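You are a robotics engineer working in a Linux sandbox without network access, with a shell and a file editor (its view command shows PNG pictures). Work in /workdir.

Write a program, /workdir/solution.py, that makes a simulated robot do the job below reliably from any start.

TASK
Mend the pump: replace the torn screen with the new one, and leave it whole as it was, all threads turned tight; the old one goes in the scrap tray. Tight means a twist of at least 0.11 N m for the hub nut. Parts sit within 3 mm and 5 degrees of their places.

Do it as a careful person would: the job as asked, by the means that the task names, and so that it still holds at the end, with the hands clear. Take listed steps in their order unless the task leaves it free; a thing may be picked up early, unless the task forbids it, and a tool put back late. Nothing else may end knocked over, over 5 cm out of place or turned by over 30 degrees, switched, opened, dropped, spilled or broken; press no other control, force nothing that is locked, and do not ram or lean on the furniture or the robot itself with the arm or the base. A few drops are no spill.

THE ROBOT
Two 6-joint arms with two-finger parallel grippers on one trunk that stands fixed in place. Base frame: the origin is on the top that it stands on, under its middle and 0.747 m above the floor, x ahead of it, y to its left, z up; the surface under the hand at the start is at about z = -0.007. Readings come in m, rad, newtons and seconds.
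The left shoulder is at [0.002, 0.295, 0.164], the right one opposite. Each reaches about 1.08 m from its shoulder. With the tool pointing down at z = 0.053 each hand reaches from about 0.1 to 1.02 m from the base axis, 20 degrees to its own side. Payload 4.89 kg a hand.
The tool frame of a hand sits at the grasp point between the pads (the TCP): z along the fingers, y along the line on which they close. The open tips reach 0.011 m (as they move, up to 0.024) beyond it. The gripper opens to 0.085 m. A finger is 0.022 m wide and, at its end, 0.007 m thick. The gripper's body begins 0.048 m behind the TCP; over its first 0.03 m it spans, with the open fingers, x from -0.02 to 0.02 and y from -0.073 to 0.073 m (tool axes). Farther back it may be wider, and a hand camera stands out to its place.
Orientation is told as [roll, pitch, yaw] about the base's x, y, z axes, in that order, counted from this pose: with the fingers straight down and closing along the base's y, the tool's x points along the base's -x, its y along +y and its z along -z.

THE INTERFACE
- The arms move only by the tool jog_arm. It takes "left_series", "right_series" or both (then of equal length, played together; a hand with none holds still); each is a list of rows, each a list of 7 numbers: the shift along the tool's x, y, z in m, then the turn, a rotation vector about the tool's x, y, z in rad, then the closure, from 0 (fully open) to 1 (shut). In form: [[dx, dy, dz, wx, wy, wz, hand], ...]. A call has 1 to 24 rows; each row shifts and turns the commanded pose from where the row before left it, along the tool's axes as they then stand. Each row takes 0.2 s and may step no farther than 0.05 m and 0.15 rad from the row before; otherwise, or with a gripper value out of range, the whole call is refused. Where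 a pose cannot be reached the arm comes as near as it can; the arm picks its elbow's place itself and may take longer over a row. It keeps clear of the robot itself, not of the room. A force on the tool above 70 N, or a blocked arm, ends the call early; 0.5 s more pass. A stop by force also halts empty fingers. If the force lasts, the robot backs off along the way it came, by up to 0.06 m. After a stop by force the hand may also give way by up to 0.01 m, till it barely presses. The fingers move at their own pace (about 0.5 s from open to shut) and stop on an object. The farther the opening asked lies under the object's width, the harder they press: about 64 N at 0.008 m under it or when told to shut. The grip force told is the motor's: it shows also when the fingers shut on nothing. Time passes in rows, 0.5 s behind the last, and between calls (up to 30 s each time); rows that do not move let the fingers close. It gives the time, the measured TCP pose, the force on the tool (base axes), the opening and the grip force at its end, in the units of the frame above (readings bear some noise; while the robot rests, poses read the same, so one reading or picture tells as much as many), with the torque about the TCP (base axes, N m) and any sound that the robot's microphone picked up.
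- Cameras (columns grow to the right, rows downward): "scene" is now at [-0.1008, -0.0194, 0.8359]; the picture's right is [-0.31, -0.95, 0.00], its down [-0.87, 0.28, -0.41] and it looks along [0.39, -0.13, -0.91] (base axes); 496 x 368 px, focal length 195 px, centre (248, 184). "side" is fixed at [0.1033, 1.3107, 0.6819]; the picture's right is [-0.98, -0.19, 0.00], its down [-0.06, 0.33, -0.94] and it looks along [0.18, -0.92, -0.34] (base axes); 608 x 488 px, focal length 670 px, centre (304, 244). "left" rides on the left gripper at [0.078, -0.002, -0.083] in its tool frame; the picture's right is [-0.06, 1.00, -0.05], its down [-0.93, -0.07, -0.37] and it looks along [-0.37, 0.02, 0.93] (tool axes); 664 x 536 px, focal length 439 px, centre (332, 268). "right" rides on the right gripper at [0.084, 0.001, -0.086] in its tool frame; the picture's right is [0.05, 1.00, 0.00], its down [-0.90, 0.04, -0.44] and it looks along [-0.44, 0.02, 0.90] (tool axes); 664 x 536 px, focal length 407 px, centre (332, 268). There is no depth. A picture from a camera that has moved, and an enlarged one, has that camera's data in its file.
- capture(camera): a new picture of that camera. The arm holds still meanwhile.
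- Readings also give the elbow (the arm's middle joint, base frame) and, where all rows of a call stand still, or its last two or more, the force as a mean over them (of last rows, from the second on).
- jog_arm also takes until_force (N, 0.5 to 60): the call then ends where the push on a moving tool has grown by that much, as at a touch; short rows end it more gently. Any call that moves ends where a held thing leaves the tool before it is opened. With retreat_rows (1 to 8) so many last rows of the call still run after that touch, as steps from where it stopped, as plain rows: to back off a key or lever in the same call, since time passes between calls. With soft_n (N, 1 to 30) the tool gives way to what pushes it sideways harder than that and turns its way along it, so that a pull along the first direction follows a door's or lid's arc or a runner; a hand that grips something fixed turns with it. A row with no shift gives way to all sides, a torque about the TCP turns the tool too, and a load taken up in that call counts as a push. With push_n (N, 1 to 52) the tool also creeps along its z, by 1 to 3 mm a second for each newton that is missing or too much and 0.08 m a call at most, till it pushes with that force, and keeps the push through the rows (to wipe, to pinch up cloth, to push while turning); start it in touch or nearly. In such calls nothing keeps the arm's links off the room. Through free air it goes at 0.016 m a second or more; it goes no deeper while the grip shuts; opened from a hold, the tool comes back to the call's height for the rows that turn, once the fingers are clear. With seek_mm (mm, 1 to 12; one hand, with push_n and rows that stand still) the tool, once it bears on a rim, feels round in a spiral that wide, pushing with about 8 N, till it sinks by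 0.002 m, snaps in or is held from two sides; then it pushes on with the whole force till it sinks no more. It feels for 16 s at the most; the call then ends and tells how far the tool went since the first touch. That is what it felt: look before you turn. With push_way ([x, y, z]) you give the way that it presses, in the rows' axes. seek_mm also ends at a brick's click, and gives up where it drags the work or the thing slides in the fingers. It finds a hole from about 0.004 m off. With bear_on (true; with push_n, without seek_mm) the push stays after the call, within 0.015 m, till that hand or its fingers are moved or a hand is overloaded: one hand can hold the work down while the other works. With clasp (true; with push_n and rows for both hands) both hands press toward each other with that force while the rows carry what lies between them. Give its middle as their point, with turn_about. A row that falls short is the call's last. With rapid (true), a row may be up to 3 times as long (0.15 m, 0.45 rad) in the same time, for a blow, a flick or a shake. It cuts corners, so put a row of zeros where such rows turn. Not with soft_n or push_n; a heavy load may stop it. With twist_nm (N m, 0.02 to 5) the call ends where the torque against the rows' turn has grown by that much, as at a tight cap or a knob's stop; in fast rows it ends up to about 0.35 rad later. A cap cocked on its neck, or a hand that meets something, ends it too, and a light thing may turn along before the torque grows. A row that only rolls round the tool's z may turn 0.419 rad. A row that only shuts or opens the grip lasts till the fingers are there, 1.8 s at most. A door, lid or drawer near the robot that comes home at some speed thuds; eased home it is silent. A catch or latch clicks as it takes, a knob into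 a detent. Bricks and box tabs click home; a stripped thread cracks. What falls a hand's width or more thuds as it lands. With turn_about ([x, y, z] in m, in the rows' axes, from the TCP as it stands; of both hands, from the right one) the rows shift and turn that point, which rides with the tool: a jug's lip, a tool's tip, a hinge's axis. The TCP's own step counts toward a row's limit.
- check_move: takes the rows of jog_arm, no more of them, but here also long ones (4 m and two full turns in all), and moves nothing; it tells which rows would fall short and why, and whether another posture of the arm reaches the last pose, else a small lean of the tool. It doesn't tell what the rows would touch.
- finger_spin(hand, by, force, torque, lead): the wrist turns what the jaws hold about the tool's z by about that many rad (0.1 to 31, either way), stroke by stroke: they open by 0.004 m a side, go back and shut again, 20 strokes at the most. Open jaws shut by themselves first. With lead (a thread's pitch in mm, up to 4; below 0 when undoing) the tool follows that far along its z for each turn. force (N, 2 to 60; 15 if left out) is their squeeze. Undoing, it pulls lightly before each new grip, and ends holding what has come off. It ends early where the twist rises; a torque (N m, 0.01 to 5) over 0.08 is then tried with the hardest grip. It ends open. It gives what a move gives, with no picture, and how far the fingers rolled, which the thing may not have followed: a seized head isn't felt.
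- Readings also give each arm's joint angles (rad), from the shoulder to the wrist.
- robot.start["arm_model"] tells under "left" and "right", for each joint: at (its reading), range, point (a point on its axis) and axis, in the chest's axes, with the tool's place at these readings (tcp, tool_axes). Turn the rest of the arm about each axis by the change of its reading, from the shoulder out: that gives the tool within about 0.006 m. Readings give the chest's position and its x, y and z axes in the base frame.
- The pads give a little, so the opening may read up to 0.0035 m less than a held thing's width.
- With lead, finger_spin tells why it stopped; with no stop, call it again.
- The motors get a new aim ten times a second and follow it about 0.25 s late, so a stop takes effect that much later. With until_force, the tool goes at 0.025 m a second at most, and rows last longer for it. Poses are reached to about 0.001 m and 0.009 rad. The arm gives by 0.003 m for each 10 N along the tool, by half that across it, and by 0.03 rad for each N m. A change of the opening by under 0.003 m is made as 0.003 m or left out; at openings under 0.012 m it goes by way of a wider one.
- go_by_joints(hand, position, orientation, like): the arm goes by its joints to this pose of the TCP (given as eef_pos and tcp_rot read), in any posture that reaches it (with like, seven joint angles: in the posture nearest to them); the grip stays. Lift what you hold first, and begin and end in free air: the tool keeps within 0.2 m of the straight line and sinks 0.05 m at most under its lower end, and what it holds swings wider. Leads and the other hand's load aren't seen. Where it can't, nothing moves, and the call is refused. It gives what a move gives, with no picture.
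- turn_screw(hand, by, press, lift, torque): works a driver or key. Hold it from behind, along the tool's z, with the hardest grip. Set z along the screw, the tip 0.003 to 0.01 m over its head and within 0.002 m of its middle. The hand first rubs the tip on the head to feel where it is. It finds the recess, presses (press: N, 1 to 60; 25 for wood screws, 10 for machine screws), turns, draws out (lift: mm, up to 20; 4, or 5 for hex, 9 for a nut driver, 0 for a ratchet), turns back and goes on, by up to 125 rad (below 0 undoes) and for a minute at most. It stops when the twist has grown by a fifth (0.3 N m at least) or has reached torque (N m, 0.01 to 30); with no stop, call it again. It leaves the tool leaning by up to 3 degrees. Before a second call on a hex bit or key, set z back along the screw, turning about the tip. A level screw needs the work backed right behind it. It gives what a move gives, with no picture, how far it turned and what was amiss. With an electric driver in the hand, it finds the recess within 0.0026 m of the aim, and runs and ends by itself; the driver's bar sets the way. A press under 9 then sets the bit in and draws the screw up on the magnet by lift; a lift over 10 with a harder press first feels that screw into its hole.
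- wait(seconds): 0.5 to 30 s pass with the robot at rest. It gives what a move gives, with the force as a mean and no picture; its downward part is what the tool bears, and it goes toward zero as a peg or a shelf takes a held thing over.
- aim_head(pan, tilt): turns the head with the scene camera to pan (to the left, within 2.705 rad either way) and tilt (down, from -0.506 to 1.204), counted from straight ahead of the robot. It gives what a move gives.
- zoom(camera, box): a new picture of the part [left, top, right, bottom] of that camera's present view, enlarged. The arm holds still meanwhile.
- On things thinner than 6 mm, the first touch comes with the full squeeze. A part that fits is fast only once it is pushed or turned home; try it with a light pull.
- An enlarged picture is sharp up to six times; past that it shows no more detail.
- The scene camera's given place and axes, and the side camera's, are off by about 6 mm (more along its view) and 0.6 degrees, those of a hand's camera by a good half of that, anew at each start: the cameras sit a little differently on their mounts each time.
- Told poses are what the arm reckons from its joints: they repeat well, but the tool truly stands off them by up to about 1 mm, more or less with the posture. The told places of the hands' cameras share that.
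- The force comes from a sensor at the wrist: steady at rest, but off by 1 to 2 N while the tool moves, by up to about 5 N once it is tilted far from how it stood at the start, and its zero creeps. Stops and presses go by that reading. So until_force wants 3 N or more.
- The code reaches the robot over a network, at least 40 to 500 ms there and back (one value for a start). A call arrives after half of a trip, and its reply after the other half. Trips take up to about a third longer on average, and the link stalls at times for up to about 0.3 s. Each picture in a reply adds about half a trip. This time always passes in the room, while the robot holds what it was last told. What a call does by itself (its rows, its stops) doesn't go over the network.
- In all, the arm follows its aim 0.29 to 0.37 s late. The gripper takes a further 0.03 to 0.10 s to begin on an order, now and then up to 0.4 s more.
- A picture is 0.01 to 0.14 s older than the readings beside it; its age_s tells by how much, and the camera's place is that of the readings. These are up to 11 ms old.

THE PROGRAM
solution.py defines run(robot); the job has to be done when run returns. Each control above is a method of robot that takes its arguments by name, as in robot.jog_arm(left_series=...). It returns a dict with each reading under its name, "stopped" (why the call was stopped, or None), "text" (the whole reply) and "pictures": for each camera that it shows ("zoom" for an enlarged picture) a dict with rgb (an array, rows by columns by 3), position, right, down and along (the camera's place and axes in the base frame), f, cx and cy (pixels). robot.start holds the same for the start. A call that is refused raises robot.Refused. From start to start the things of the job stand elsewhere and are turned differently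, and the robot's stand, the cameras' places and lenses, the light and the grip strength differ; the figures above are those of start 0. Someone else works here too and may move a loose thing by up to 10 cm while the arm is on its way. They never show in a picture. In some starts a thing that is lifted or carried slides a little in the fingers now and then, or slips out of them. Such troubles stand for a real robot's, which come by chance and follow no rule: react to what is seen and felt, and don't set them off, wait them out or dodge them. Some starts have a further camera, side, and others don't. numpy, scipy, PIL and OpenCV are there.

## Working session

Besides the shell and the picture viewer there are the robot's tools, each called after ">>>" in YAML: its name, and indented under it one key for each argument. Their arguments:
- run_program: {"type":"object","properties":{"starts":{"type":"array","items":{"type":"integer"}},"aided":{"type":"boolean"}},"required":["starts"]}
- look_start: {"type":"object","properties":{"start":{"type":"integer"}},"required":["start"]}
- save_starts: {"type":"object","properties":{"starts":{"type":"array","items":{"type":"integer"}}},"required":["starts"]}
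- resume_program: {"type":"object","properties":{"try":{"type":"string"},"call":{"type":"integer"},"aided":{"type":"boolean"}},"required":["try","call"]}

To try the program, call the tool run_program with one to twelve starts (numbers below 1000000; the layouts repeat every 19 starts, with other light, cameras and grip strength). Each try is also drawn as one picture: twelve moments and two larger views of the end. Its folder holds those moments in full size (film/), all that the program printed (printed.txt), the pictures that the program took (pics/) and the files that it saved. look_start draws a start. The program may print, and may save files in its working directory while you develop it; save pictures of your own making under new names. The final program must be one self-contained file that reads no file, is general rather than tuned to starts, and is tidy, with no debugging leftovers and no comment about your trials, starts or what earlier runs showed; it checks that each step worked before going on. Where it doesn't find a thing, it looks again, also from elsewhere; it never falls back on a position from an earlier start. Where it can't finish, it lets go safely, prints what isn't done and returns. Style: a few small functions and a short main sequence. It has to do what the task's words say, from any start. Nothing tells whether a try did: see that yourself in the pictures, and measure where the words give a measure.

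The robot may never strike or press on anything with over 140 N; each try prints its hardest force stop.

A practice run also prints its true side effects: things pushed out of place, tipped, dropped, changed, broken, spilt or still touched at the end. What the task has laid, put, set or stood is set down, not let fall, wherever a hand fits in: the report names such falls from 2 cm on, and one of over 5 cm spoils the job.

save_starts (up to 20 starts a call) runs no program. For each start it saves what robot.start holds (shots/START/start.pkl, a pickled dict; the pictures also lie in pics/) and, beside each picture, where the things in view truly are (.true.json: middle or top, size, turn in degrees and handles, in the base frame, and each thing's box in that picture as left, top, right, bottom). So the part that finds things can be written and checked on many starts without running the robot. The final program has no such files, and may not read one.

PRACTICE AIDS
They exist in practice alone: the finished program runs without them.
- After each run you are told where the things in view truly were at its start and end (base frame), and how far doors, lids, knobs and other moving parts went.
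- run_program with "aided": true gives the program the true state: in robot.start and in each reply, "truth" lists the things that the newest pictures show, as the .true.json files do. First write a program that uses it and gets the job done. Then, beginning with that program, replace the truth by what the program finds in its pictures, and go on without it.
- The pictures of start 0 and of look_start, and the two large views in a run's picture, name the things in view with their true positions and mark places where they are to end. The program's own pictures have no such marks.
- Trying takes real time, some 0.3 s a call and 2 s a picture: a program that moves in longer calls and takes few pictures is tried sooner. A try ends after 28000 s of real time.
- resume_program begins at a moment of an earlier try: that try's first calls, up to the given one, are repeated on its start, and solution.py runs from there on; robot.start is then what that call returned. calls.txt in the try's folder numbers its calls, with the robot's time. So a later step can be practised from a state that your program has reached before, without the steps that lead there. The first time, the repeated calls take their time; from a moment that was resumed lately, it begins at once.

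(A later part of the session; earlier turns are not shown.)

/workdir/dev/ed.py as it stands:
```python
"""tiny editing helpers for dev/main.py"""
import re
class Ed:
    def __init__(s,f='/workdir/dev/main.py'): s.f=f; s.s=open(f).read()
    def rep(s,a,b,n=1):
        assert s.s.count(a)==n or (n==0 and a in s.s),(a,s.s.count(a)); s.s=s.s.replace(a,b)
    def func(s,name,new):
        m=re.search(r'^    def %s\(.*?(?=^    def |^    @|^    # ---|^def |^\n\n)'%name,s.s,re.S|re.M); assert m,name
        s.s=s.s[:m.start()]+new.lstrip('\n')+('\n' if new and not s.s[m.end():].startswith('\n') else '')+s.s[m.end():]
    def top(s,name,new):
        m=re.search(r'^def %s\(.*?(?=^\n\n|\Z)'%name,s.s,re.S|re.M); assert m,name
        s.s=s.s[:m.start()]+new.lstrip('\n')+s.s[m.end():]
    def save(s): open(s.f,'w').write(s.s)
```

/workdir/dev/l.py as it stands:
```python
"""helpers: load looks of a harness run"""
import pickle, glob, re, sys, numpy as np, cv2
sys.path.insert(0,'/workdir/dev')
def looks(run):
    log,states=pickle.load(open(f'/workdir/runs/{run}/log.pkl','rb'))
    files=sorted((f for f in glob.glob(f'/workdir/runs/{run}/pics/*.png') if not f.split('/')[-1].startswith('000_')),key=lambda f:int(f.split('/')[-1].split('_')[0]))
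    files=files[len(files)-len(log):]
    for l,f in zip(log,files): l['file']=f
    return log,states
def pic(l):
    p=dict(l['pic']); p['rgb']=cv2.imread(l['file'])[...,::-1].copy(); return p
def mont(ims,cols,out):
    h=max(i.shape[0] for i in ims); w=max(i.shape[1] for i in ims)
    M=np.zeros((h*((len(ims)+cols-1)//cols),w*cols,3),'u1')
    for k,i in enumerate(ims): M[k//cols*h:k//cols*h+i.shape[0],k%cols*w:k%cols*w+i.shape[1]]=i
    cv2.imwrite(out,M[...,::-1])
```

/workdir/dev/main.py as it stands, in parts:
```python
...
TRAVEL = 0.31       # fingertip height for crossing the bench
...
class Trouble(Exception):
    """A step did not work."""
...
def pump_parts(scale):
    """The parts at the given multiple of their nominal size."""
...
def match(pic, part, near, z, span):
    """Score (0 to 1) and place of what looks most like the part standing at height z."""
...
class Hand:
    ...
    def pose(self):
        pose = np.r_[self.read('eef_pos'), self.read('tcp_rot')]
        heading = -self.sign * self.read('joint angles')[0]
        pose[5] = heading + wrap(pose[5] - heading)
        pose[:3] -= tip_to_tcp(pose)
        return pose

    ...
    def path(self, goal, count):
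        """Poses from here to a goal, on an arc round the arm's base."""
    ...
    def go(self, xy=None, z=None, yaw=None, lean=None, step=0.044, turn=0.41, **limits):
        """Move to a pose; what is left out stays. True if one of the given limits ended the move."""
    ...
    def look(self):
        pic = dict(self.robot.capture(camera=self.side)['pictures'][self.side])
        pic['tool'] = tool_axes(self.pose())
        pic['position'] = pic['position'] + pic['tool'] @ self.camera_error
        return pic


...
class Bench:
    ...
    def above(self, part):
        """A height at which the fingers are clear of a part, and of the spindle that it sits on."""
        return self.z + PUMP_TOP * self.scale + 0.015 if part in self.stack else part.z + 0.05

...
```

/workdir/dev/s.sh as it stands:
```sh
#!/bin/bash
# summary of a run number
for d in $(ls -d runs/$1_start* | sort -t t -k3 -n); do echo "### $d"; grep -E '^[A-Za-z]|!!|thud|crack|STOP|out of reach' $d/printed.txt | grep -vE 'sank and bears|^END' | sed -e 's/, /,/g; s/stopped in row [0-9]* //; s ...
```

>>> resume_program:
  try: "040_start61"
  call: 270
  aided: true

```text
start 61: the program ran to its end; ended at 624 s after 33 calls; force stops 0; side effects: wash screen is still touched; picture: runs/043_start61/film.png
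truly, at the start (base frame, m): pump housing middle [0.192, 0.061, 0.077], turned -74.0 degrees; new screen middle [0.078, 0.261, 0.0], turned -19.0 degrees; filter guard middle [0.191, 0.061, 0.086], turned -74.0 degrees; spray arm middle [0.191, 0.061, 0.122], turned -74.0 degrees; hub nut middle [0.191, 0.061, 0.143], turned -130.0 degrees; spindle cap middle [0.191, 0.061, 0.164], turned -74.0 degrees; torn screen middle [0.191, 0.061, 0.066], turned -74.0 degrees; scrap tray top [0.273, -0.133, -0.005], turned -92.0 degrees; leaflet middle [0.525, 0.204, 0.117], turned -72.0 degrees; soda can middle [0.537, -0.257, 0.052], turned 90.0 degrees
truly, at the end (base frame, m): pump housing middle [0.192, 0.061, 0.077], turned -74.0 degrees; new screen middle [0.079, 0.26, 0.281], turned -8.0 degrees; filter guard middle [0.372, -0.431, 0.002], turned -24.0 degrees; spray arm middle [0.271, 0.661, 0.001], turned 8.0 degrees; hub nut middle [0.47, 0.621, -0.001], turned 139.0 degrees; spindle cap middle [0.35, 0.57, 0.002], turned 23.0 degrees; torn screen middle [0.274, -0.134, 0.004], turned -49.0 degrees; scrap tray top [0.273, -0.133, -0.005], turned -92.0 degrees
```

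```bash
cd /workdir && grep -E 'UP|SLID|close_on' runs/043_start61/printed.txt
```

```text
  close_on 285 new screen left None pose [0.0779, 0.2629, -0.0008, -0.002, 0.55, -1.281] F [0.4, -1.1, 0.7] Tz -0.02 w 0.0352 67.9 ([0.079, 0.261, 0.0], -19.0, 0, -0.009)
UP 0.04 ([0.078, 0.262, 0.041], -19.0, 0, 0.032) [ 0.4 -0.8 -1.1] [ 0.894 -0.328  0.     2.571  1.726  1.766 -0.333]
   !! SLID 288 new screen [-0.1, 0.3, 0.5, 4.0] tcp z 0.096
UP 0.07 ([0.079, 0.261, 0.071], -18.0, 4, 0.054) [-0.3 -1.4 -0.6] [ 0.895 -0.398  0.     2.515  1.6    1.766 -0.332]
UP 0.10 ([0.078, 0.261, 0.101], -18.0, 4, 0.084) [-0.2 -1.  -1.6] [ 0.895 -0.452  0.     2.456  1.485  1.766 -0.332]
UP 0.13 ([0.079, 0.261, 0.131], -18.0, 4, 0.114) [ 0.1 -1.2 -0.7] [ 0.894 -0.492  0.     2.393  1.382  1.768 -0.335]
   !! SLID 294 new screen [1.5, -0.9, 0.2, 11.0] tcp z 0.1858
UP 0.16 ([0.079, 0.259, 0.161], -15.0, 15, 0.125) [ 1.3 -1.8 -2.3] [ 0.897 -0.52   0.     2.327  1.29   1.768 -0.33 ]
   !! SLID 296 new screen [-0.1, 0.6, -0.9, 8.0] tcp z 0.2157
UP 0.19 ([0.079, 0.26, 0.191], -8.0, 23, 0.144) [ 1.  -2.  -1.4] [ 0.899 -0.538  0.     2.255  1.203  1.766 -0.33 ]
UP 0.22 ([0.079, 0.26, 0.221], -8.0, 23, 0.173) [ 0.4 -0.9 -0.4] [ 0.897 -0.546  0.     2.182  1.117  1.766 -0.332]
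UP 0.25 ([0.079, 0.26, 0.251], -8.0, 23, 0.203) [ 0.5 -1.7 -0.9] [ 0.897 -0.548  0.     2.107  1.038  1.766 -0.332]
UP 0.28 ([0.079, 0.26, 0.281], -8.0, 23, 0.233) [-0.3 -1.6 -0.8] [ 0.897 -0.543  0.     2.026  0.965  1.766 -0.332]
```

View /workdir/runs/043_start61/up.png

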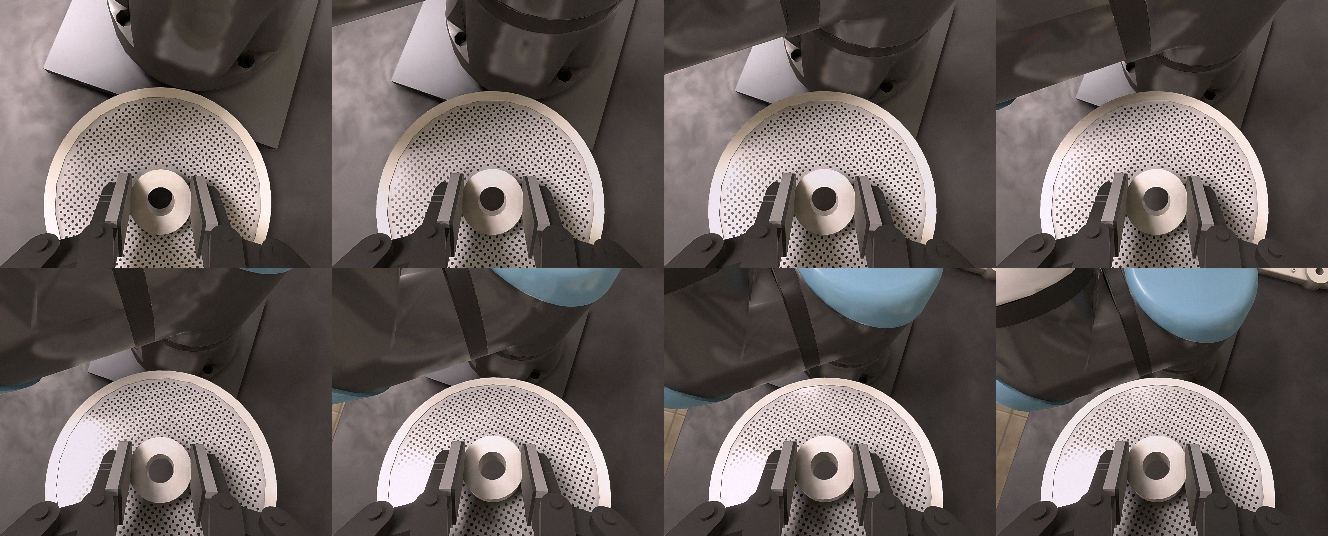

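```bash
cd /workdir && python3 - <<'EOF'
import sys,glob; sys.path.insert(0,'/workdir/dev')
from l import *
import main as M
N={'cap':'spindle cap','nut':'hub nut','ring':'bearing ring','guard':'filter guard','housing':'pump housing'}
res={}
for d in sorted(glob.glob('runs/034_*')+glob.glob('runs/040_*')+glob.glob('runs/027_*')):
    log,_=looks(d[5:])
    for l in log:
        for name,near,z,span,s,xy,sc in l.get('m',[]):
            t=l['truth'].get(N.get(name,name))
            if not t or span!=0.02: continue
            p=pic(l); part=M.pump_parts(sc)[name]
            f=[M.match(p,part,near,z-g,0.02) for g in (0,0.003,0.006,0.009)]
            e=abs(near-complex(*t['centre'][:2]))*1e3; dz=(z-t['foot_top_z'][0])*1e3
            res.setdefault(name,[]).append(f[0][0])
            if e>2.5 or abs(dz)>3 or abs(f[0][1]-near)>0.0025 or f[0][0]<0.35: print(d[5:],name,'true off %.1f dz %.1f tilt %d:'%(e,dz,t['tilt']),*['%.2f/%.1f'%(a,abs(b-near)*1e3) for a,b in f])
for k,v in res.items(): print(k,np.percentile(v,[0,10,25,50]).round(2))
EOF
```

```text
027_start34 guard true off 1.8 dz 3.3 tilt 1: 0.41/0.4 0.53/0.3 0.33/1.2 0.31/2.8
027_start34 cap true off 1.1 dz 0.0 tilt 0: 0.32/0.7 0.35/1.7 0.36/4.9 0.38/7.7
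027_start43 ring true off 194.0 dz 180.9 tilt 90: 0.05/24.2 0.05/25.6 0.05/25.3 0.04/24.6
034_start41 guard true off 0.7 dz 8.8 tilt 1: 0.29/4.1 0.29/2.9 0.40/0.7 0.58/0.6
034_start41 spray arm true off 1.2 dz 3.0 tilt 0: 0.31/3.6 0.51/1.2 0.53/1.2 0.35/3.9
034_start41 spray arm true off 1.4 dz 2.9 tilt 0: 0.30/2.8 0.54/0.5 0.55/2.0 0.36/4.6
034_start44 new screen true off 1.8 dz 6.5 tilt 1: 0.36/3.2 0.52/2.6 0.61/2.3 0.49/2.0
034_start45 new screen true off 2.7 dz 4.1 tilt 1: 0.50/4.1 0.65/3.9 0.65/3.7 0.49/3.5
034_start45 spray arm true off 1.0 dz 3.2 tilt 0: 0.33/1.8 0.53/0.2 0.42/2.6 0.30/5.2
034_start46 new screen true off 0.5 dz 11.3 tilt 2: 0.13/9.7 0.21/0.6 0.41/1.1 0.58/1.0
034_start47 new screen true off 1.3 dz 6.2 tilt 1: 0.37/1.3 0.49/0.6 0.62/0.4 0.55/0.5
034_start48 new screen true off 1.5 dz 5.1 tilt 0: 0.26/0.2 0.49/0.3 0.65/0.1 0.58/0.7
034_start51 guard true off 2.7 dz 0.8 tilt 0: 0.53/0.8 0.45/0.9 0.33/2.1 0.30/3.4
034_start52 nut true off 0.8 dz 1.0 tilt 0: 0.39/2.9 0.43/0.2 0.40/2.8 0.35/6.0
040_start42 new screen true off 4.0 dz 62.0 tilt 41: 0.17/4.1 0.18/3.5 0.18/1.8 0.20/1.5
040_start42 nut true off 1.6 dz 0.4 tilt 0: 0.33/0.2 0.39/2.6 0.35/5.4 0.30/8.1
040_start51 guard true off 3.0 dz 0.2 tilt 0: 0.53/1.1 0.41/1.0 0.32/2.6 0.29/3.5
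040_start51 cap true off 0.6 dz -0.5 tilt 0: 0.34/0.3 0.33/1.7 0.33/4.3 0.36/7.5
040_start54 guard true off 0.9 dz 7.1 tilt 2: 0.38/1.6 0.53/1.4 0.40/1.4 0.31/2.2
040_start54 nut true off 1.1 dz -3.6 tilt 0: 0.44/4.2 0.39/7.2 0.31/9.9 0.27/12.2
040_start55 guard true off 0.5 dz 9.0 tilt 2: 0.26/4.1 0.30/2.9 0.48/0.6 0.38/0.4
040_start56 guard true off 1.3 dz 6.4 tilt 1: 0.26/4.4 0.30/2.5 0.52/0.7 0.46/0.7
040_start56 spray arm true off 0.4 dz 1.4 tilt 0: 0.32/1.6 0.55/0.5 0.38/3.3 0.28/5.8
040_start61 new screen true off 3.1 dz 43.9 tilt 27: 0.22/2.5 0.26/1.8 0.29/1.1 0.31/0.8
040_start62 guard true off 1.4 dz 8.9 tilt 1: 0.27/3.9 0.29/2.9 0.54/0.6 0.52/0.5
new screen [0.13 0.29 0.51 0.58]
guard [0.26 0.32 0.48 0.52]
ring [0.05 0.48 0.53 0.57]
spray arm [0.3  0.33 0.43 0.5 ]
nut [0.33 0.39 0.4  0.43]
cap [0.32 0.36 0.39 0.42]
```

```bash
cd /workdir && python3 - <<'EOF'
import sys; sys.path.insert(0,'dev')
from ed import Ed
e=Ed()
e.func('check_hold','''
    def check_hold(self, part):
        """See that a held part has not slid sideways in the fingers, and tell how far it has sagged."""
        x, y, z = part.hand.pose()[:3]
        pic, sags = part.hand.look(), np.arange(4) * 0.003
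        scores, places = np.array([match(pic, part, complex(x, y), z - part.grip - sag, 0.02) for sag in sags]).T
        centred = scores.real * (abs(places - complex(x, y)) < 0.003)
        if scores.real.max() > max(0.25, centred.max() / 0.75):
            raise Trouble('it has slid in the fingers')
        return sags[centred.argmax()]
''')
e.rep("        self.check_hold(part)\n","        sag = self.check_hold(part)\n")
e.rep("if hand.aim[2] < seated + proud:","if hand.aim[2] - sag < seated + proud:")
e.rep("max(hand.aim[2], seated) - part.grip","max(hand.aim[2] - sag, seated) - part.grip")
e.rep('''        """Raise a gripped part; if it is on the pump, then slowly until it is off the spindle."""
        hand = part.hand
''','''        """Raise a gripped part: slowly until it is off the spindle, and clear of the arm's own shoulder."""
        hand = part.hand
        away, needed = part.xy - hand.base, part.reach + 0.135
''')
e.rep('''            self.stack.remove(part)
        hand.go(z=TRAVEL''','''            self.stack.remove(part)
        elif abs(away) < needed:
            hand.go(hand.base + needed * away / abs(away), self.above(part), step=0.01)
        hand.go(z=TRAVEL''')
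e.save()
EOF
cp dev/main.py dev/main_044.py; python3 dev/mk.py
```

```text
(no output)
```

>>> run_program:
  starts: [55,61,63,64,65,66,67,68,69,70,71,72]
  aided: true

```text
start 55: the program ran to its end; ended at 1050 s after 596 calls; force stops 0; side effects: none; picture: runs/044_start55/film.png
truly, at the start (base frame, m): pump housing middle [0.369, 0.107, 0.08], turned -117.0 degrees; new screen middle [0.23, -0.105, 0.004], turned -169.0 degrees; filter guard middle [0.368, 0.107, 0.089], turned -117.0 degrees; spray arm middle [0.368, 0.107, 0.124], turned -117.0 degrees; hub nut middle [0.368, 0.107, 0.146], turned 174.0 degrees; spindle cap middle [0.368, 0.107, 0.166], turned -117.0 degrees; torn screen middle [0.368, 0.107, 0.069], turned -117.0 degrees; scrap tray top [0.259, 0.408, -0.001], turned -85.0 degrees; soda can middle [0.575, 0.464, 0.056], turned -2.0 degrees; leaflet middle [0.589, 0.099, 0.123], turned -92.0 degrees
truly, at the end (base frame, m): pump housing middle [0.369, 0.107, 0.08], turned -117.0 degrees; new screen middle [0.368, 0.108, 0.069], turned 137.0 degrees; filter guard middle [0.368, 0.107, 0.089], turned -72.0 degrees; spray arm middle [0.369, 0.107, 0.124], turned -116.0 degrees; hub nut middle [0.368, 0.107, 0.144], turned -129.0 degrees; spindle cap middle [0.368, 0.107, 0.166], turned -115.0 degrees; torn screen middle [0.261, 0.406, 0.008], turned -77.0 degrees; scrap tray top [0.26, 0.408, -0.001], turned -85.0 degrees

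start 61: the program ran to its end; ended at 1132 s after 548 calls; force stops 0; side effects: none; picture: runs/044_start61/film.png
truly, at the start (base frame, m): pump housing middle [0.192, 0.061, 0.077], turned -74.0 degrees; new screen middle [0.078, 0.261, 0.0], turned -19.0 degrees; filter guard middle [0.191, 0.061, 0.086], turned -74.0 degrees; spray arm middle [0.191, 0.061, 0.122], turned -74.0 degrees; hub nut middle [0.191, 0.061, 0.143], turned -130.0 degrees; spindle cap middle [0.191, 0.061, 0.164], turned -74.0 degrees; torn screen middle [0.191, 0.061, 0.066], turned -74.0 degrees; scrap tray top [0.273, -0.133, -0.005], turned -92.0 degrees; leaflet middle [0.525, 0.204, 0.117], turned -72.0 degrees; soda can middle [0.537, -0.257, 0.052], turned 90.0 degrees
truly, at the end (base frame, m): pump housing middle [0.192, 0.061, 0.077], turned -74.0 degrees; new screen middle [0.192, 0.061, 0.066], turned -11.0 degrees; filter guard middle [0.191, 0.062, 0.086], turned -75.0 degrees; spray arm middle [0.192, 0.061, 0.122], turned -74.0 degrees; hub nut middle [0.191, 0.061, 0.141], turned -65.0 degrees; spindle cap middle [0.191, 0.061, 0.164], turned -75.0 degrees; torn screen middle [0.274, -0.133, 0.004], turned -18.0 degrees; scrap tray top [0.273, -0.133, -0.005], turned -92.0 degrees

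start 63: the program ran to its end; ended at 990 s after 582 calls; force stops 0; side effects: none; picture: runs/044_start63/film.png
truly, at the start (base frame, m): pump housing middle [0.154, 0.099, 0.07], turned -89.0 degrees; new screen middle [0.321, 0.325, 0.003], turned -47.0 degrees; filter guard middle [0.153, 0.099, 0.078], turned -89.0 degrees; spray arm middle [0.153, 0.099, 0.11], turned -89.0 degrees; torn screen middle [0.153, 0.099, 0.061], turned -89.0 degrees; scrap tray top [0.252, -0.121, -0.001], turned -82.0 degrees; leaflet middle [0.56, 0.138, 0.121], turned -77.0 degrees; scrap tray middle [0.252, -0.121, 0.007], turned -82.0 degrees
truly, at the end (base frame, m): pump housing middle [0.153, 0.098, 0.07], turned -89.0 degrees; new screen middle [0.152, 0.099, 0.061], turned -134.0 degrees; filter guard middle [0.152, 0.098, 0.078], turned -89.0 degrees; spray arm middle [0.153, 0.098, 0.11], turned -90.0 degrees; hub nut middle [0.152, 0.098, 0.127], turned 169.0 degrees; spindle cap middle [0.152, 0.098, 0.147], turned -90.0 degrees; torn screen middle [0.253, -0.121, 0.007], turned 13.0 degrees; scrap tray top [0.252, -0.121, -0.001], turned -82.0 degrees

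start 64: the program ran to its end; ended at 918 s after 556 calls; force stops 0; side effects: none; picture: runs/044_start64/film.png
truly, at the start (base frame, m): pump housing middle [0.225, 0.152, 0.083], turned -100.0 degrees; new screen middle [0.327, 0.367, 0.007], turned 142.0 degrees; filter guard middle [0.224, 0.153, 0.092], turned -100.0 degrees; spray arm middle [0.224, 0.153, 0.128], turned -100.0 degrees; hub nut middle [0.224, 0.153, 0.149], turned 88.0 degrees; spindle cap middle [0.224, 0.153, 0.17], turned -100.0 degrees; torn screen middle [0.224, 0.153, 0.072], turned -100.0 degrees; scrap tray top [0.232, -0.075, 0.002], turned -94.0 degrees; ketchup bottle middle [0.464, -0.083, 0.093], turned -114.0 degrees
truly, at the end (base frame, m): pump housing middle [0.225, 0.152, 0.083], turned -100.0 degrees; new screen middle [0.224, 0.153, 0.072], turned 38.0 degrees; filter guard middle [0.224, 0.153, 0.092], turned -99.0 degrees; spray arm middle [0.224, 0.153, 0.128], turned -100.0 degrees; hub nut middle [0.224, 0.152, 0.147], turned -149.0 degrees; spindle cap middle [0.224, 0.152, 0.17], turned -99.0 degrees; torn screen middle [0.234, -0.077, 0.011], turned -73.0 degrees; scrap tray top [0.232, -0.075, 0.002], turned -94.0 degrees

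start 65: the program ran to its end; ended at 895 s after 521 calls; force stops 0; side effects: none; picture: runs/044_start65/film.png
truly, at the start (base frame, m): pump housing middle [0.424, 0.078, 0.079], turned -127.0 degrees; new screen middle [0.25, 0.347, 0.001], turned -32.0 degrees; filter guard middle [0.423, 0.079, 0.088], turned -127.0 degrees; spray arm middle [0.423, 0.079, 0.124], turned -127.0 degrees; hub nut middle [0.423, 0.079, 0.146], turned 50.0 degrees; spindle cap middle [0.423, 0.079, 0.167], turned -127.0 degrees; torn screen middle [0.423, 0.079, 0.068], turned -127.0 degrees; scrap tray top [0.293, -0.149, -0.004], turned -92.0 degrees; paper towel roll middle [0.465, 0.383, 0.131], turned -133.0 degrees; leaflet middle [0.677, 0.157, 0.119], turned -95.0 degrees
truly, at the end (base frame, m): pump housing middle [0.424, 0.078, 0.079], turned -127.0 degrees; new screen middle [0.423, 0.079, 0.068], turned -66.0 degrees; filter guard middle [0.423, 0.078, 0.088], turned -127.0 degrees; spray arm middle [0.423, 0.078, 0.124], turned -126.0 degrees; hub nut middle [0.423, 0.079, 0.144], turned 85.0 degrees; spindle cap middle [0.423, 0.079, 0.167], turned -122.0 degrees; torn screen middle [0.293, -0.149, 0.005], turned -70.0 degrees; scrap tray top [0.293, -0.149, -0.004], turned -92.0 degrees; paper towel roll middle [0.465, 0.383, 0.131], turned -133.0 degrees

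start 66: the program ran to its end; ended at 958 s after 556 calls; force stops 0; side effects: none; picture: runs/044_start66/film.png
truly, at the start (base frame, m): pump housing middle [0.264, -0.115, 0.084], turned -96.0 degrees; new screen middle [0.274, -0.34, 0.006], turned 175.0 degrees; filter guard middle [0.263, -0.115, 0.093], turned -96.0 degrees; spray arm middle [0.263, -0.115, 0.129], turned -96.0 degrees; hub nut middle [0.263, -0.115, 0.151], turned 63.0 degrees; spindle cap middle [0.263, -0.115, 0.172], turned -96.0 degrees; torn screen middle [0.263, -0.115, 0.073], turned -96.0 degrees; scrap tray top [0.214, 0.14, 0.001], turned -82.0 degrees; leaflet middle [0.552, -0.117, 0.126], turned -66.0 degrees; instant noodle cup middle [0.586, -0.455, 0.047], turned -58.0 degrees
truly, at the end (base frame, m): pump housing middle [0.263, -0.116, 0.084], turned -96.0 degrees; new screen middle [0.263, -0.116, 0.073], turned -120.0 degrees; filter guard middle [0.263, -0.116, 0.093], turned -96.0 degrees; spray arm middle [0.262, -0.116, 0.129], turned -97.0 degrees; hub nut middle [0.262, -0.116, 0.149], turned 139.0 degrees; spindle cap middle [0.262, -0.116, 0.172], turned -97.0 degrees; torn screen middle [0.217, 0.14, 0.01], turned -147.0 degrees; scrap tray top [0.214, 0.14, 0.001], turned -82.0 degrees

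start 67: the program ran to its end; ended at 1142 s after 571 calls; force stops 0; side effects: none; picture: runs/044_start67/film.png
truly, at the start (base frame, m): pump housing middle [0.337, 0.184, 0.082], turned -78.0 degrees; new screen middle [0.388, 0.402, 0.005], turned 133.0 degrees; filter guard middle [0.336, 0.184, 0.091], turned -78.0 degrees; spray arm middle [0.336, 0.184, 0.127], turned -78.0 degrees; hub nut middle [0.336, 0.184, 0.149], turned -134.0 degrees; spindle cap middle [0.336, 0.184, 0.169], turned -78.0 degrees; torn screen middle [0.336, 0.184, 0.071], turned -78.0 degrees; scrap tray top [0.244, -0.046, 0.0], turned -99.0 degrees; leaflet middle [0.614, 0.186, 0.13], turned -95.0 degrees
truly, at the end (base frame, m): pump housing middle [0.335, 0.186, 0.082], turned -78.0 degrees; new screen middle [0.334, 0.185, 0.071], turned 28.0 degrees; filter guard middle [0.335, 0.185, 0.091], turned -77.0 degrees; spray arm middle [0.334, 0.185, 0.127], turned -78.0 degrees; hub nut middle [0.334, 0.185, 0.147], turned -173.0 degrees; spindle cap middle [0.334, 0.185, 0.169], turned -77.0 degrees; torn screen middle [0.243, -0.047, 0.009], turned -52.0 degrees; scrap tray top [0.244, -0.046, 0.0], turned -99.0 degrees

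start 68: the program ran to its end; ended at 949 s after 552 calls; force stops 0; side effects: none; picture: runs/044_start68/film.png
truly, at the start (base frame, m): pump housing middle [0.389, 0.15, 0.078], turned -81.0 degrees; new screen middle [0.109, 0.222, 0.0], turned 29.0 degrees; filter guard middle [0.388, 0.149, 0.087], turned -81.0 degrees; spray arm middle [0.388, 0.149, 0.123], turned -81.0 degrees; hub nut middle [0.388, 0.149, 0.146], turned -101.0 degrees; spindle cap middle [0.388, 0.149, 0.166], turned -81.0 degrees; torn screen middle [0.388, 0.149, 0.067], turned -81.0 degrees; scrap tray top [0.277, -0.106, -0.005], turned -88.0 degrees; applesauce jar middle [0.481, 0.572, 0.061], turned -177.0 degrees; leaflet middle [0.646, 0.247, 0.125], turned -93.0 degrees; toilet paper roll middle [0.599, -0.119, 0.041], turned 123.0 degrees
truly, at the end (base frame, m): pump housing middle [0.389, 0.15, 0.078], turned -81.0 degrees; new screen middle [0.388, 0.149, 0.067], turned 29.0 degrees; filter guard middle [0.388, 0.15, 0.087], turned -80.0 degrees; spray arm middle [0.388, 0.15, 0.123], turned -80.0 degrees; hub nut middle [0.388, 0.149, 0.143], turned -45.0 degrees; spindle cap middle [0.388, 0.15, 0.167], turned -80.0 degrees; torn screen middle [0.279, -0.106, 0.004], turned -2.0 degrees; scrap tray top [0.277, -0.106, -0.005], turned -88.0 degrees

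start 69: the program ran to its end; ended at 969 s after 552 calls; force stops 0; side effects: none; picture: runs/044_start69/film.png
truly, at the start (base frame, m): pump housing middle [0.292, 0.032, 0.078], turned -106.0 degrees; new screen middle [0.375, 0.31, 0.005], turned -170.0 degrees; filter guard middle [0.291, 0.033, 0.086], turned -106.0 degrees; spray arm middle [0.291, 0.033, 0.121], turned -106.0 degrees; hub nut middle [0.291, 0.033, 0.141], turned -7.0 degrees; spindle cap middle [0.291, 0.033, 0.16], turned -106.0 degrees; torn screen middle [0.291, 0.033, 0.067], turned -106.0 degrees; scrap tray top [0.21, -0.155, 0.0], turned -98.0 degrees; applesauce jar middle [0.444, -0.243, 0.066], turned 64.0 degrees; cereal box middle [0.414, -0.492, 0.136], turned -150.0 degrees; leaflet middle [0.579, 0.088, 0.124], turned -97.0 degrees
truly, at the end (base frame, m): pump housing middle [0.291, 0.033, 0.078], turned -106.0 degrees; new screen middle [0.29, 0.033, 0.067], turned 72.0 degrees; filter guard middle [0.29, 0.033, 0.086], turned -106.0 degrees; spray arm middle [0.291, 0.033, 0.121], turned -106.0 degrees; hub nut middle [0.29, 0.033, 0.139], turned -123.0 degrees; spindle cap middle [0.29, 0.033, 0.16], turned -106.0 degrees; torn screen middle [0.215, -0.154, 0.009], turned -43.0 degrees; scrap tray top [0.211, -0.155, 0.0], turned -98.0 degrees; cereal box middle [0.414, -0.492, 0.136], turned -150.0 degrees

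start 70: the program ran to its end; ended at 1124 s after 596 calls; force stops 0; side effects: none; picture: runs/044_start70/film.png
truly, at the start (base frame, m): pump housing middle [0.283, -0.129, 0.071], turned -44.0 degrees; new screen middle [0.245, -0.36, 0.002], turned -174.0 degrees; filter guard middle [0.282, -0.129, 0.08], turned -44.0 degrees; spray arm middle [0.282, -0.129, 0.112], turned -44.0 degrees; torn screen middle [0.282, -0.129, 0.061], turned -44.0 degrees; scrap tray top [0.257, 0.177, -0.003], turned -88.0 degrees; leaflet middle [0.51, -0.1, 0.126], turned -92.0 degrees; ketchup bottle middle [0.671, 0.242, 0.088], turned -175.0 degrees
truly, at the end (base frame, m): pump housing middle [0.283, -0.129, 0.071], turned -44.0 degrees; new screen middle [0.282, -0.13, 0.061], turned -106.0 degrees; filter guard middle [0.282, -0.13, 0.08], turned -45.0 degrees; spray arm middle [0.282, -0.129, 0.112], turned -44.0 degrees; hub nut middle [0.282, -0.13, 0.13], turned -80.0 degrees; spindle cap middle [0.282, -0.13, 0.151], turned -47.0 degrees; torn screen middle [0.259, 0.177, 0.006], turned -161.0 degrees; scrap tray top [0.257, 0.177, -0.003], turned -88.0 degrees

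start 71: the program ran to its end; ended at 912 s after 536 calls; force stops 0; side effects: none; picture: runs/044_start71/film.png
truly, at the start (base frame, m): pump housing middle [0.279, 0.149, 0.079], turned -92.0 degrees; new screen middle [0.293, 0.398, 0.009], turned -100.0 degrees; filter guard middle [0.278, 0.149, 0.088], turned -92.0 degrees; spray arm middle [0.278, 0.149, 0.121], turned -92.0 degrees; hub nut middle [0.278, 0.149, 0.141], turned 165.0 degrees; spindle cap middle [0.278, 0.149, 0.159], turned -92.0 degrees; torn screen middle [0.278, 0.149, 0.069], turned -92.0 degrees; scrap tray top [0.228, -0.136, 0.004], turned -89.0 degrees; water bottle middle [0.474, -0.074, 0.1], turned 178.0 degrees; leaflet middle [0.525, 0.275, 0.127], turned -75.0 degrees
truly, at the end (base frame, m): pump housing middle [0.279, 0.149, 0.079], turned -92.0 degrees; new screen middle [0.278, 0.149, 0.069], turned 139.0 degrees; filter guard middle [0.278, 0.149, 0.088], turned -92.0 degrees; spray arm middle [0.278, 0.149, 0.121], turned -92.0 degrees; hub nut middle [0.278, 0.149, 0.139], turned -31.0 degrees; spindle cap middle [0.278, 0.149, 0.159], turned -80.0 degrees; torn screen middle [0.228, -0.136, 0.013], turned 14.0 degrees; scrap tray top [0.228, -0.135, 0.004], turned -89.0 degrees

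start 72: the program ran to its end; ended at 941 s after 543 calls; force stops 0; side effects: none; picture: runs/044_start72/film.png
truly, at the start (base frame, m): pump housing middle [0.315, -0.096, 0.086], turned -63.0 degrees; new screen middle [0.301, -0.335, 0.009], turned 57.0 degrees; filter guard middle [0.314, -0.096, 0.095], turned -63.0 degrees; spray arm middle [0.314, -0.096, 0.131], turned -63.0 degrees; hub nut middle [0.314, -0.096, 0.15], turned -63.0 degrees; spindle cap middle [0.314, -0.096, 0.173], turned -63.0 degrees; torn screen middle [0.314, -0.096, 0.074], turned -63.0 degrees; scrap tray top [0.238, 0.157, 0.003], turned -94.0 degrees; instant noodle cup middle [0.473, 0.35, 0.049], turned 75.0 degrees; leaflet middle [0.574, -0.122, 0.126], turned -102.0 degrees
truly, at the end (base frame, m): pump housing middle [0.315, -0.096, 0.086], turned -63.0 degrees; new screen middle [0.314, -0.096, 0.074], turned 154.0 degrees; filter guard middle [0.313, -0.096, 0.095], turned -63.0 degrees; spray arm middle [0.314, -0.096, 0.131], turned -64.0 degrees; hub nut middle [0.314, -0.096, 0.15], turned -151.0 degrees; spindle cap middle [0.314, -0.096, 0.173], turned -64.0 degrees; torn screen middle [0.243, 0.154, 0.013], turned -132.0 degrees; scrap tray top [0.238, 0.157, 0.003], turned -94.0 degrees
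```

```bash
cd /workdir && dev/s.sh 044 210
```

```text
### runs/044_start55
   !! SLID 236 guard [1.6,-0.3,-3.8,1.0] tcp z 0.3358
   !! MOVED 318 filter guard [0.181,0.65,0.005] -> [0.226,0.692,0.005] -65.0 0
guard: the jaws did not shut on the guard
   !! SLID 350 guard [1.1,0.2,-8.8,2.0] tcp z 0.3373
The pump is mended.
FINAL housing moved 0.0 mm 0 deg; cap(1,-1.0,2,0) nut(1,-0.6,-12,0) spray arm(0,-0.9,1,0) ring(1,-1.2,4,0) guard(1,-0.8,45,0) new screen(1,-0.4,-106,0)
### runs/044_start61
   !! MOVED 391 hub nut [0.47,0.62,-0.001] -> [0.494,0.591,-0.001] 138.0 0
   !! MOVED 392 hub nut [0.494,0.591,-0.001] -> [0.518,0.563,-0.001] 138.0 0
The pump is mended.
FINAL housing moved 0.0 mm 0 deg; cap(1,0.1,-1,0) nut(1,0.6,9,0) spray arm(0,-0.6,0,0) ring(1,0.2,0,0) guard(1,-0.3,-1,0) new screen(0,0.2,63,0)
### runs/044_start63
   !! MOVED 42 new screen [0.321,0.325,0.003] -> [0.307,0.377,0.003] -47.0 0
   | 371 heard: thud
   !! SLID 371 spray arm [-13.2,-58.7,-294.4,41.0] tcp z 0.3341
   | STOP 371 (left hand): the held thing left the tool
spray arm: it slipped out of the fingers
   !! MOVED 372 spray arm [0.393,0.461,0.022] -> [0.388,0.445,0.004] -41.0 0
   !! SLID 372 spray arm [-9.5,-13.8,-17.9,-41.0] tcp z 0.334
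The pump is mended.
FINAL housing moved 1.4 mm 0 deg; cap(1,-0.2,-1,0) nut(1,-0.0,-102,0) spray arm(0,0.1,-1,0) ring(1,0.1,-8,0) guard(1,-0.0,0,0) new screen(1,0.1,-45,0)
### runs/044_start64
The pump is mended.
FINAL housing moved 0.0 mm 0 deg; cap(1,-0.0,1,0) nut(1,-0.6,-49,0) spray arm(1,-0.9,0,0) ring(1,-0.2,1,0) guard(1,0.2,1,0) new screen(1,0.6,138,0)
### runs/044_start65
The pump is mended.
FINAL housing moved 0.0 mm 0 deg; cap(1,0.2,5,0) nut(1,-0.1,-148,0) spray arm(1,-0.0,1,0) ring(1,0.0,1,0) guard(1,-0.3,0,0) new screen(1,0.5,61,0)
### runs/044_start66
   !! SLID 174 nut [-2.9,0.1,4.0,0.0] tcp z 0.3324
   !! SLID 176 nut [0.3,0.5,4.3,0.0] tcp z 0.0691
   !! SLID 179 nut [-1.3,2.8,-3.3,0.0] tcp z 0.0204
   !! SLID 227 guard [0.5,-0.2,-4.1,0.0] tcp z 0.3371
   !! SLID 353 spray arm [0.1,-0.1,-3.9,0.0] tcp z 0.3337
The pump is mended.
FINAL housing moved 1.4 mm 0 deg; cap(1,0.2,-1,0) nut(1,-0.1,-125,0) spray arm(1,-0.0,-1,0) ring(1,0.0,-2,0) guard(0,-0.3,0,0) new screen(0,0.5,-24,0)
### runs/044_start67
   !! MOVED 282 new screen [0.388,0.402,0.005] -> [0.411,0.448,0.005] 133.0 0
   !! MOVED 283 new screen [0.411,0.448,0.005] -> [0.428,0.483,0.005] 133.0 0
new screen: the jaws did not shut on the new screen
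The pump is mended.
FINAL housing moved 2.8 mm 0 deg; cap(1,-0.9,1,0) nut(1,-0.2,-95,0) spray arm(1,-1.3,0,0) ring(0,-0.4,2,0) guard(1,-0.8,1,0) new screen(1,-0.2,106,0)
### runs/044_start68
The pump is mended.
FINAL housing moved 0.0 mm 0 deg; cap(1,1.2,1,0) nut(1,-0.1,36,0) spray arm(1,-0.0,1,0) ring(1,0.0,0,0) guard(1,-0.3,1,0) new screen(1,0.5,110,0)
### runs/044_start69
The pump is mended.
FINAL housing moved 1.4 mm 0 deg; cap(1,-0.4,0,0) nut(1,0.2,-17,0) spray arm(0,-0.0,0,0) ring(0,-0.8,-1,0) guard(1,-0.4,0,0) new screen(1,0.2,178,0)
### runs/044_start70
   !! MOVED 315 filter guard [0.378,-0.601,0.002] -> [0.334,-0.589,0.003] -92.0 0
   !! MOVED 316 filter guard [0.334,-0.589,0.003] -> [0.289,-0.576,0.002] -89.0 0
guard: the jaws did not shut on the guard
The pump is mended.
FINAL housing moved 0.0 mm 0 deg; cap(1,0.2,-3,0) nut(1,0.0,-36,0) spray arm(1,-0.1,0,0) ring(0,-0.5,-10,0) guard(1,0.0,-1,0) new screen(1,0.9,-62,0)
### runs/044_start71
   !! SLID 164 nut [-4.0,0.7,0.0,1.0] tcp z 0.3338
   !! SLID 383 nut [-1.0,0.2,4.4,0.0] tcp z 0.2062
   !! SLID 519 cap [0.1,-0.3,4.0,1.0] tcp z 0.2019
The pump is mended.
FINAL housing moved 0.0 mm 0 deg; cap(1,0.2,12,0) nut(1,0.2,61,0) spray arm(1,0.2,0,0) ring(1,-0.2,4,0) guard(1,0.5,0,0) new screen(1,0.5,-129,0)
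### runs/044_start72
The pump is mended.
FINAL housing moved 0.0 mm 0 deg; cap(1,-0.9,-1,0) nut(1,-0.2,-88,0) spray arm(1,-0.3,-1,0) ring(2,-0.4,1,0) guard(2,0.2,0,0) new screen(1,0.8,-143,0)
```

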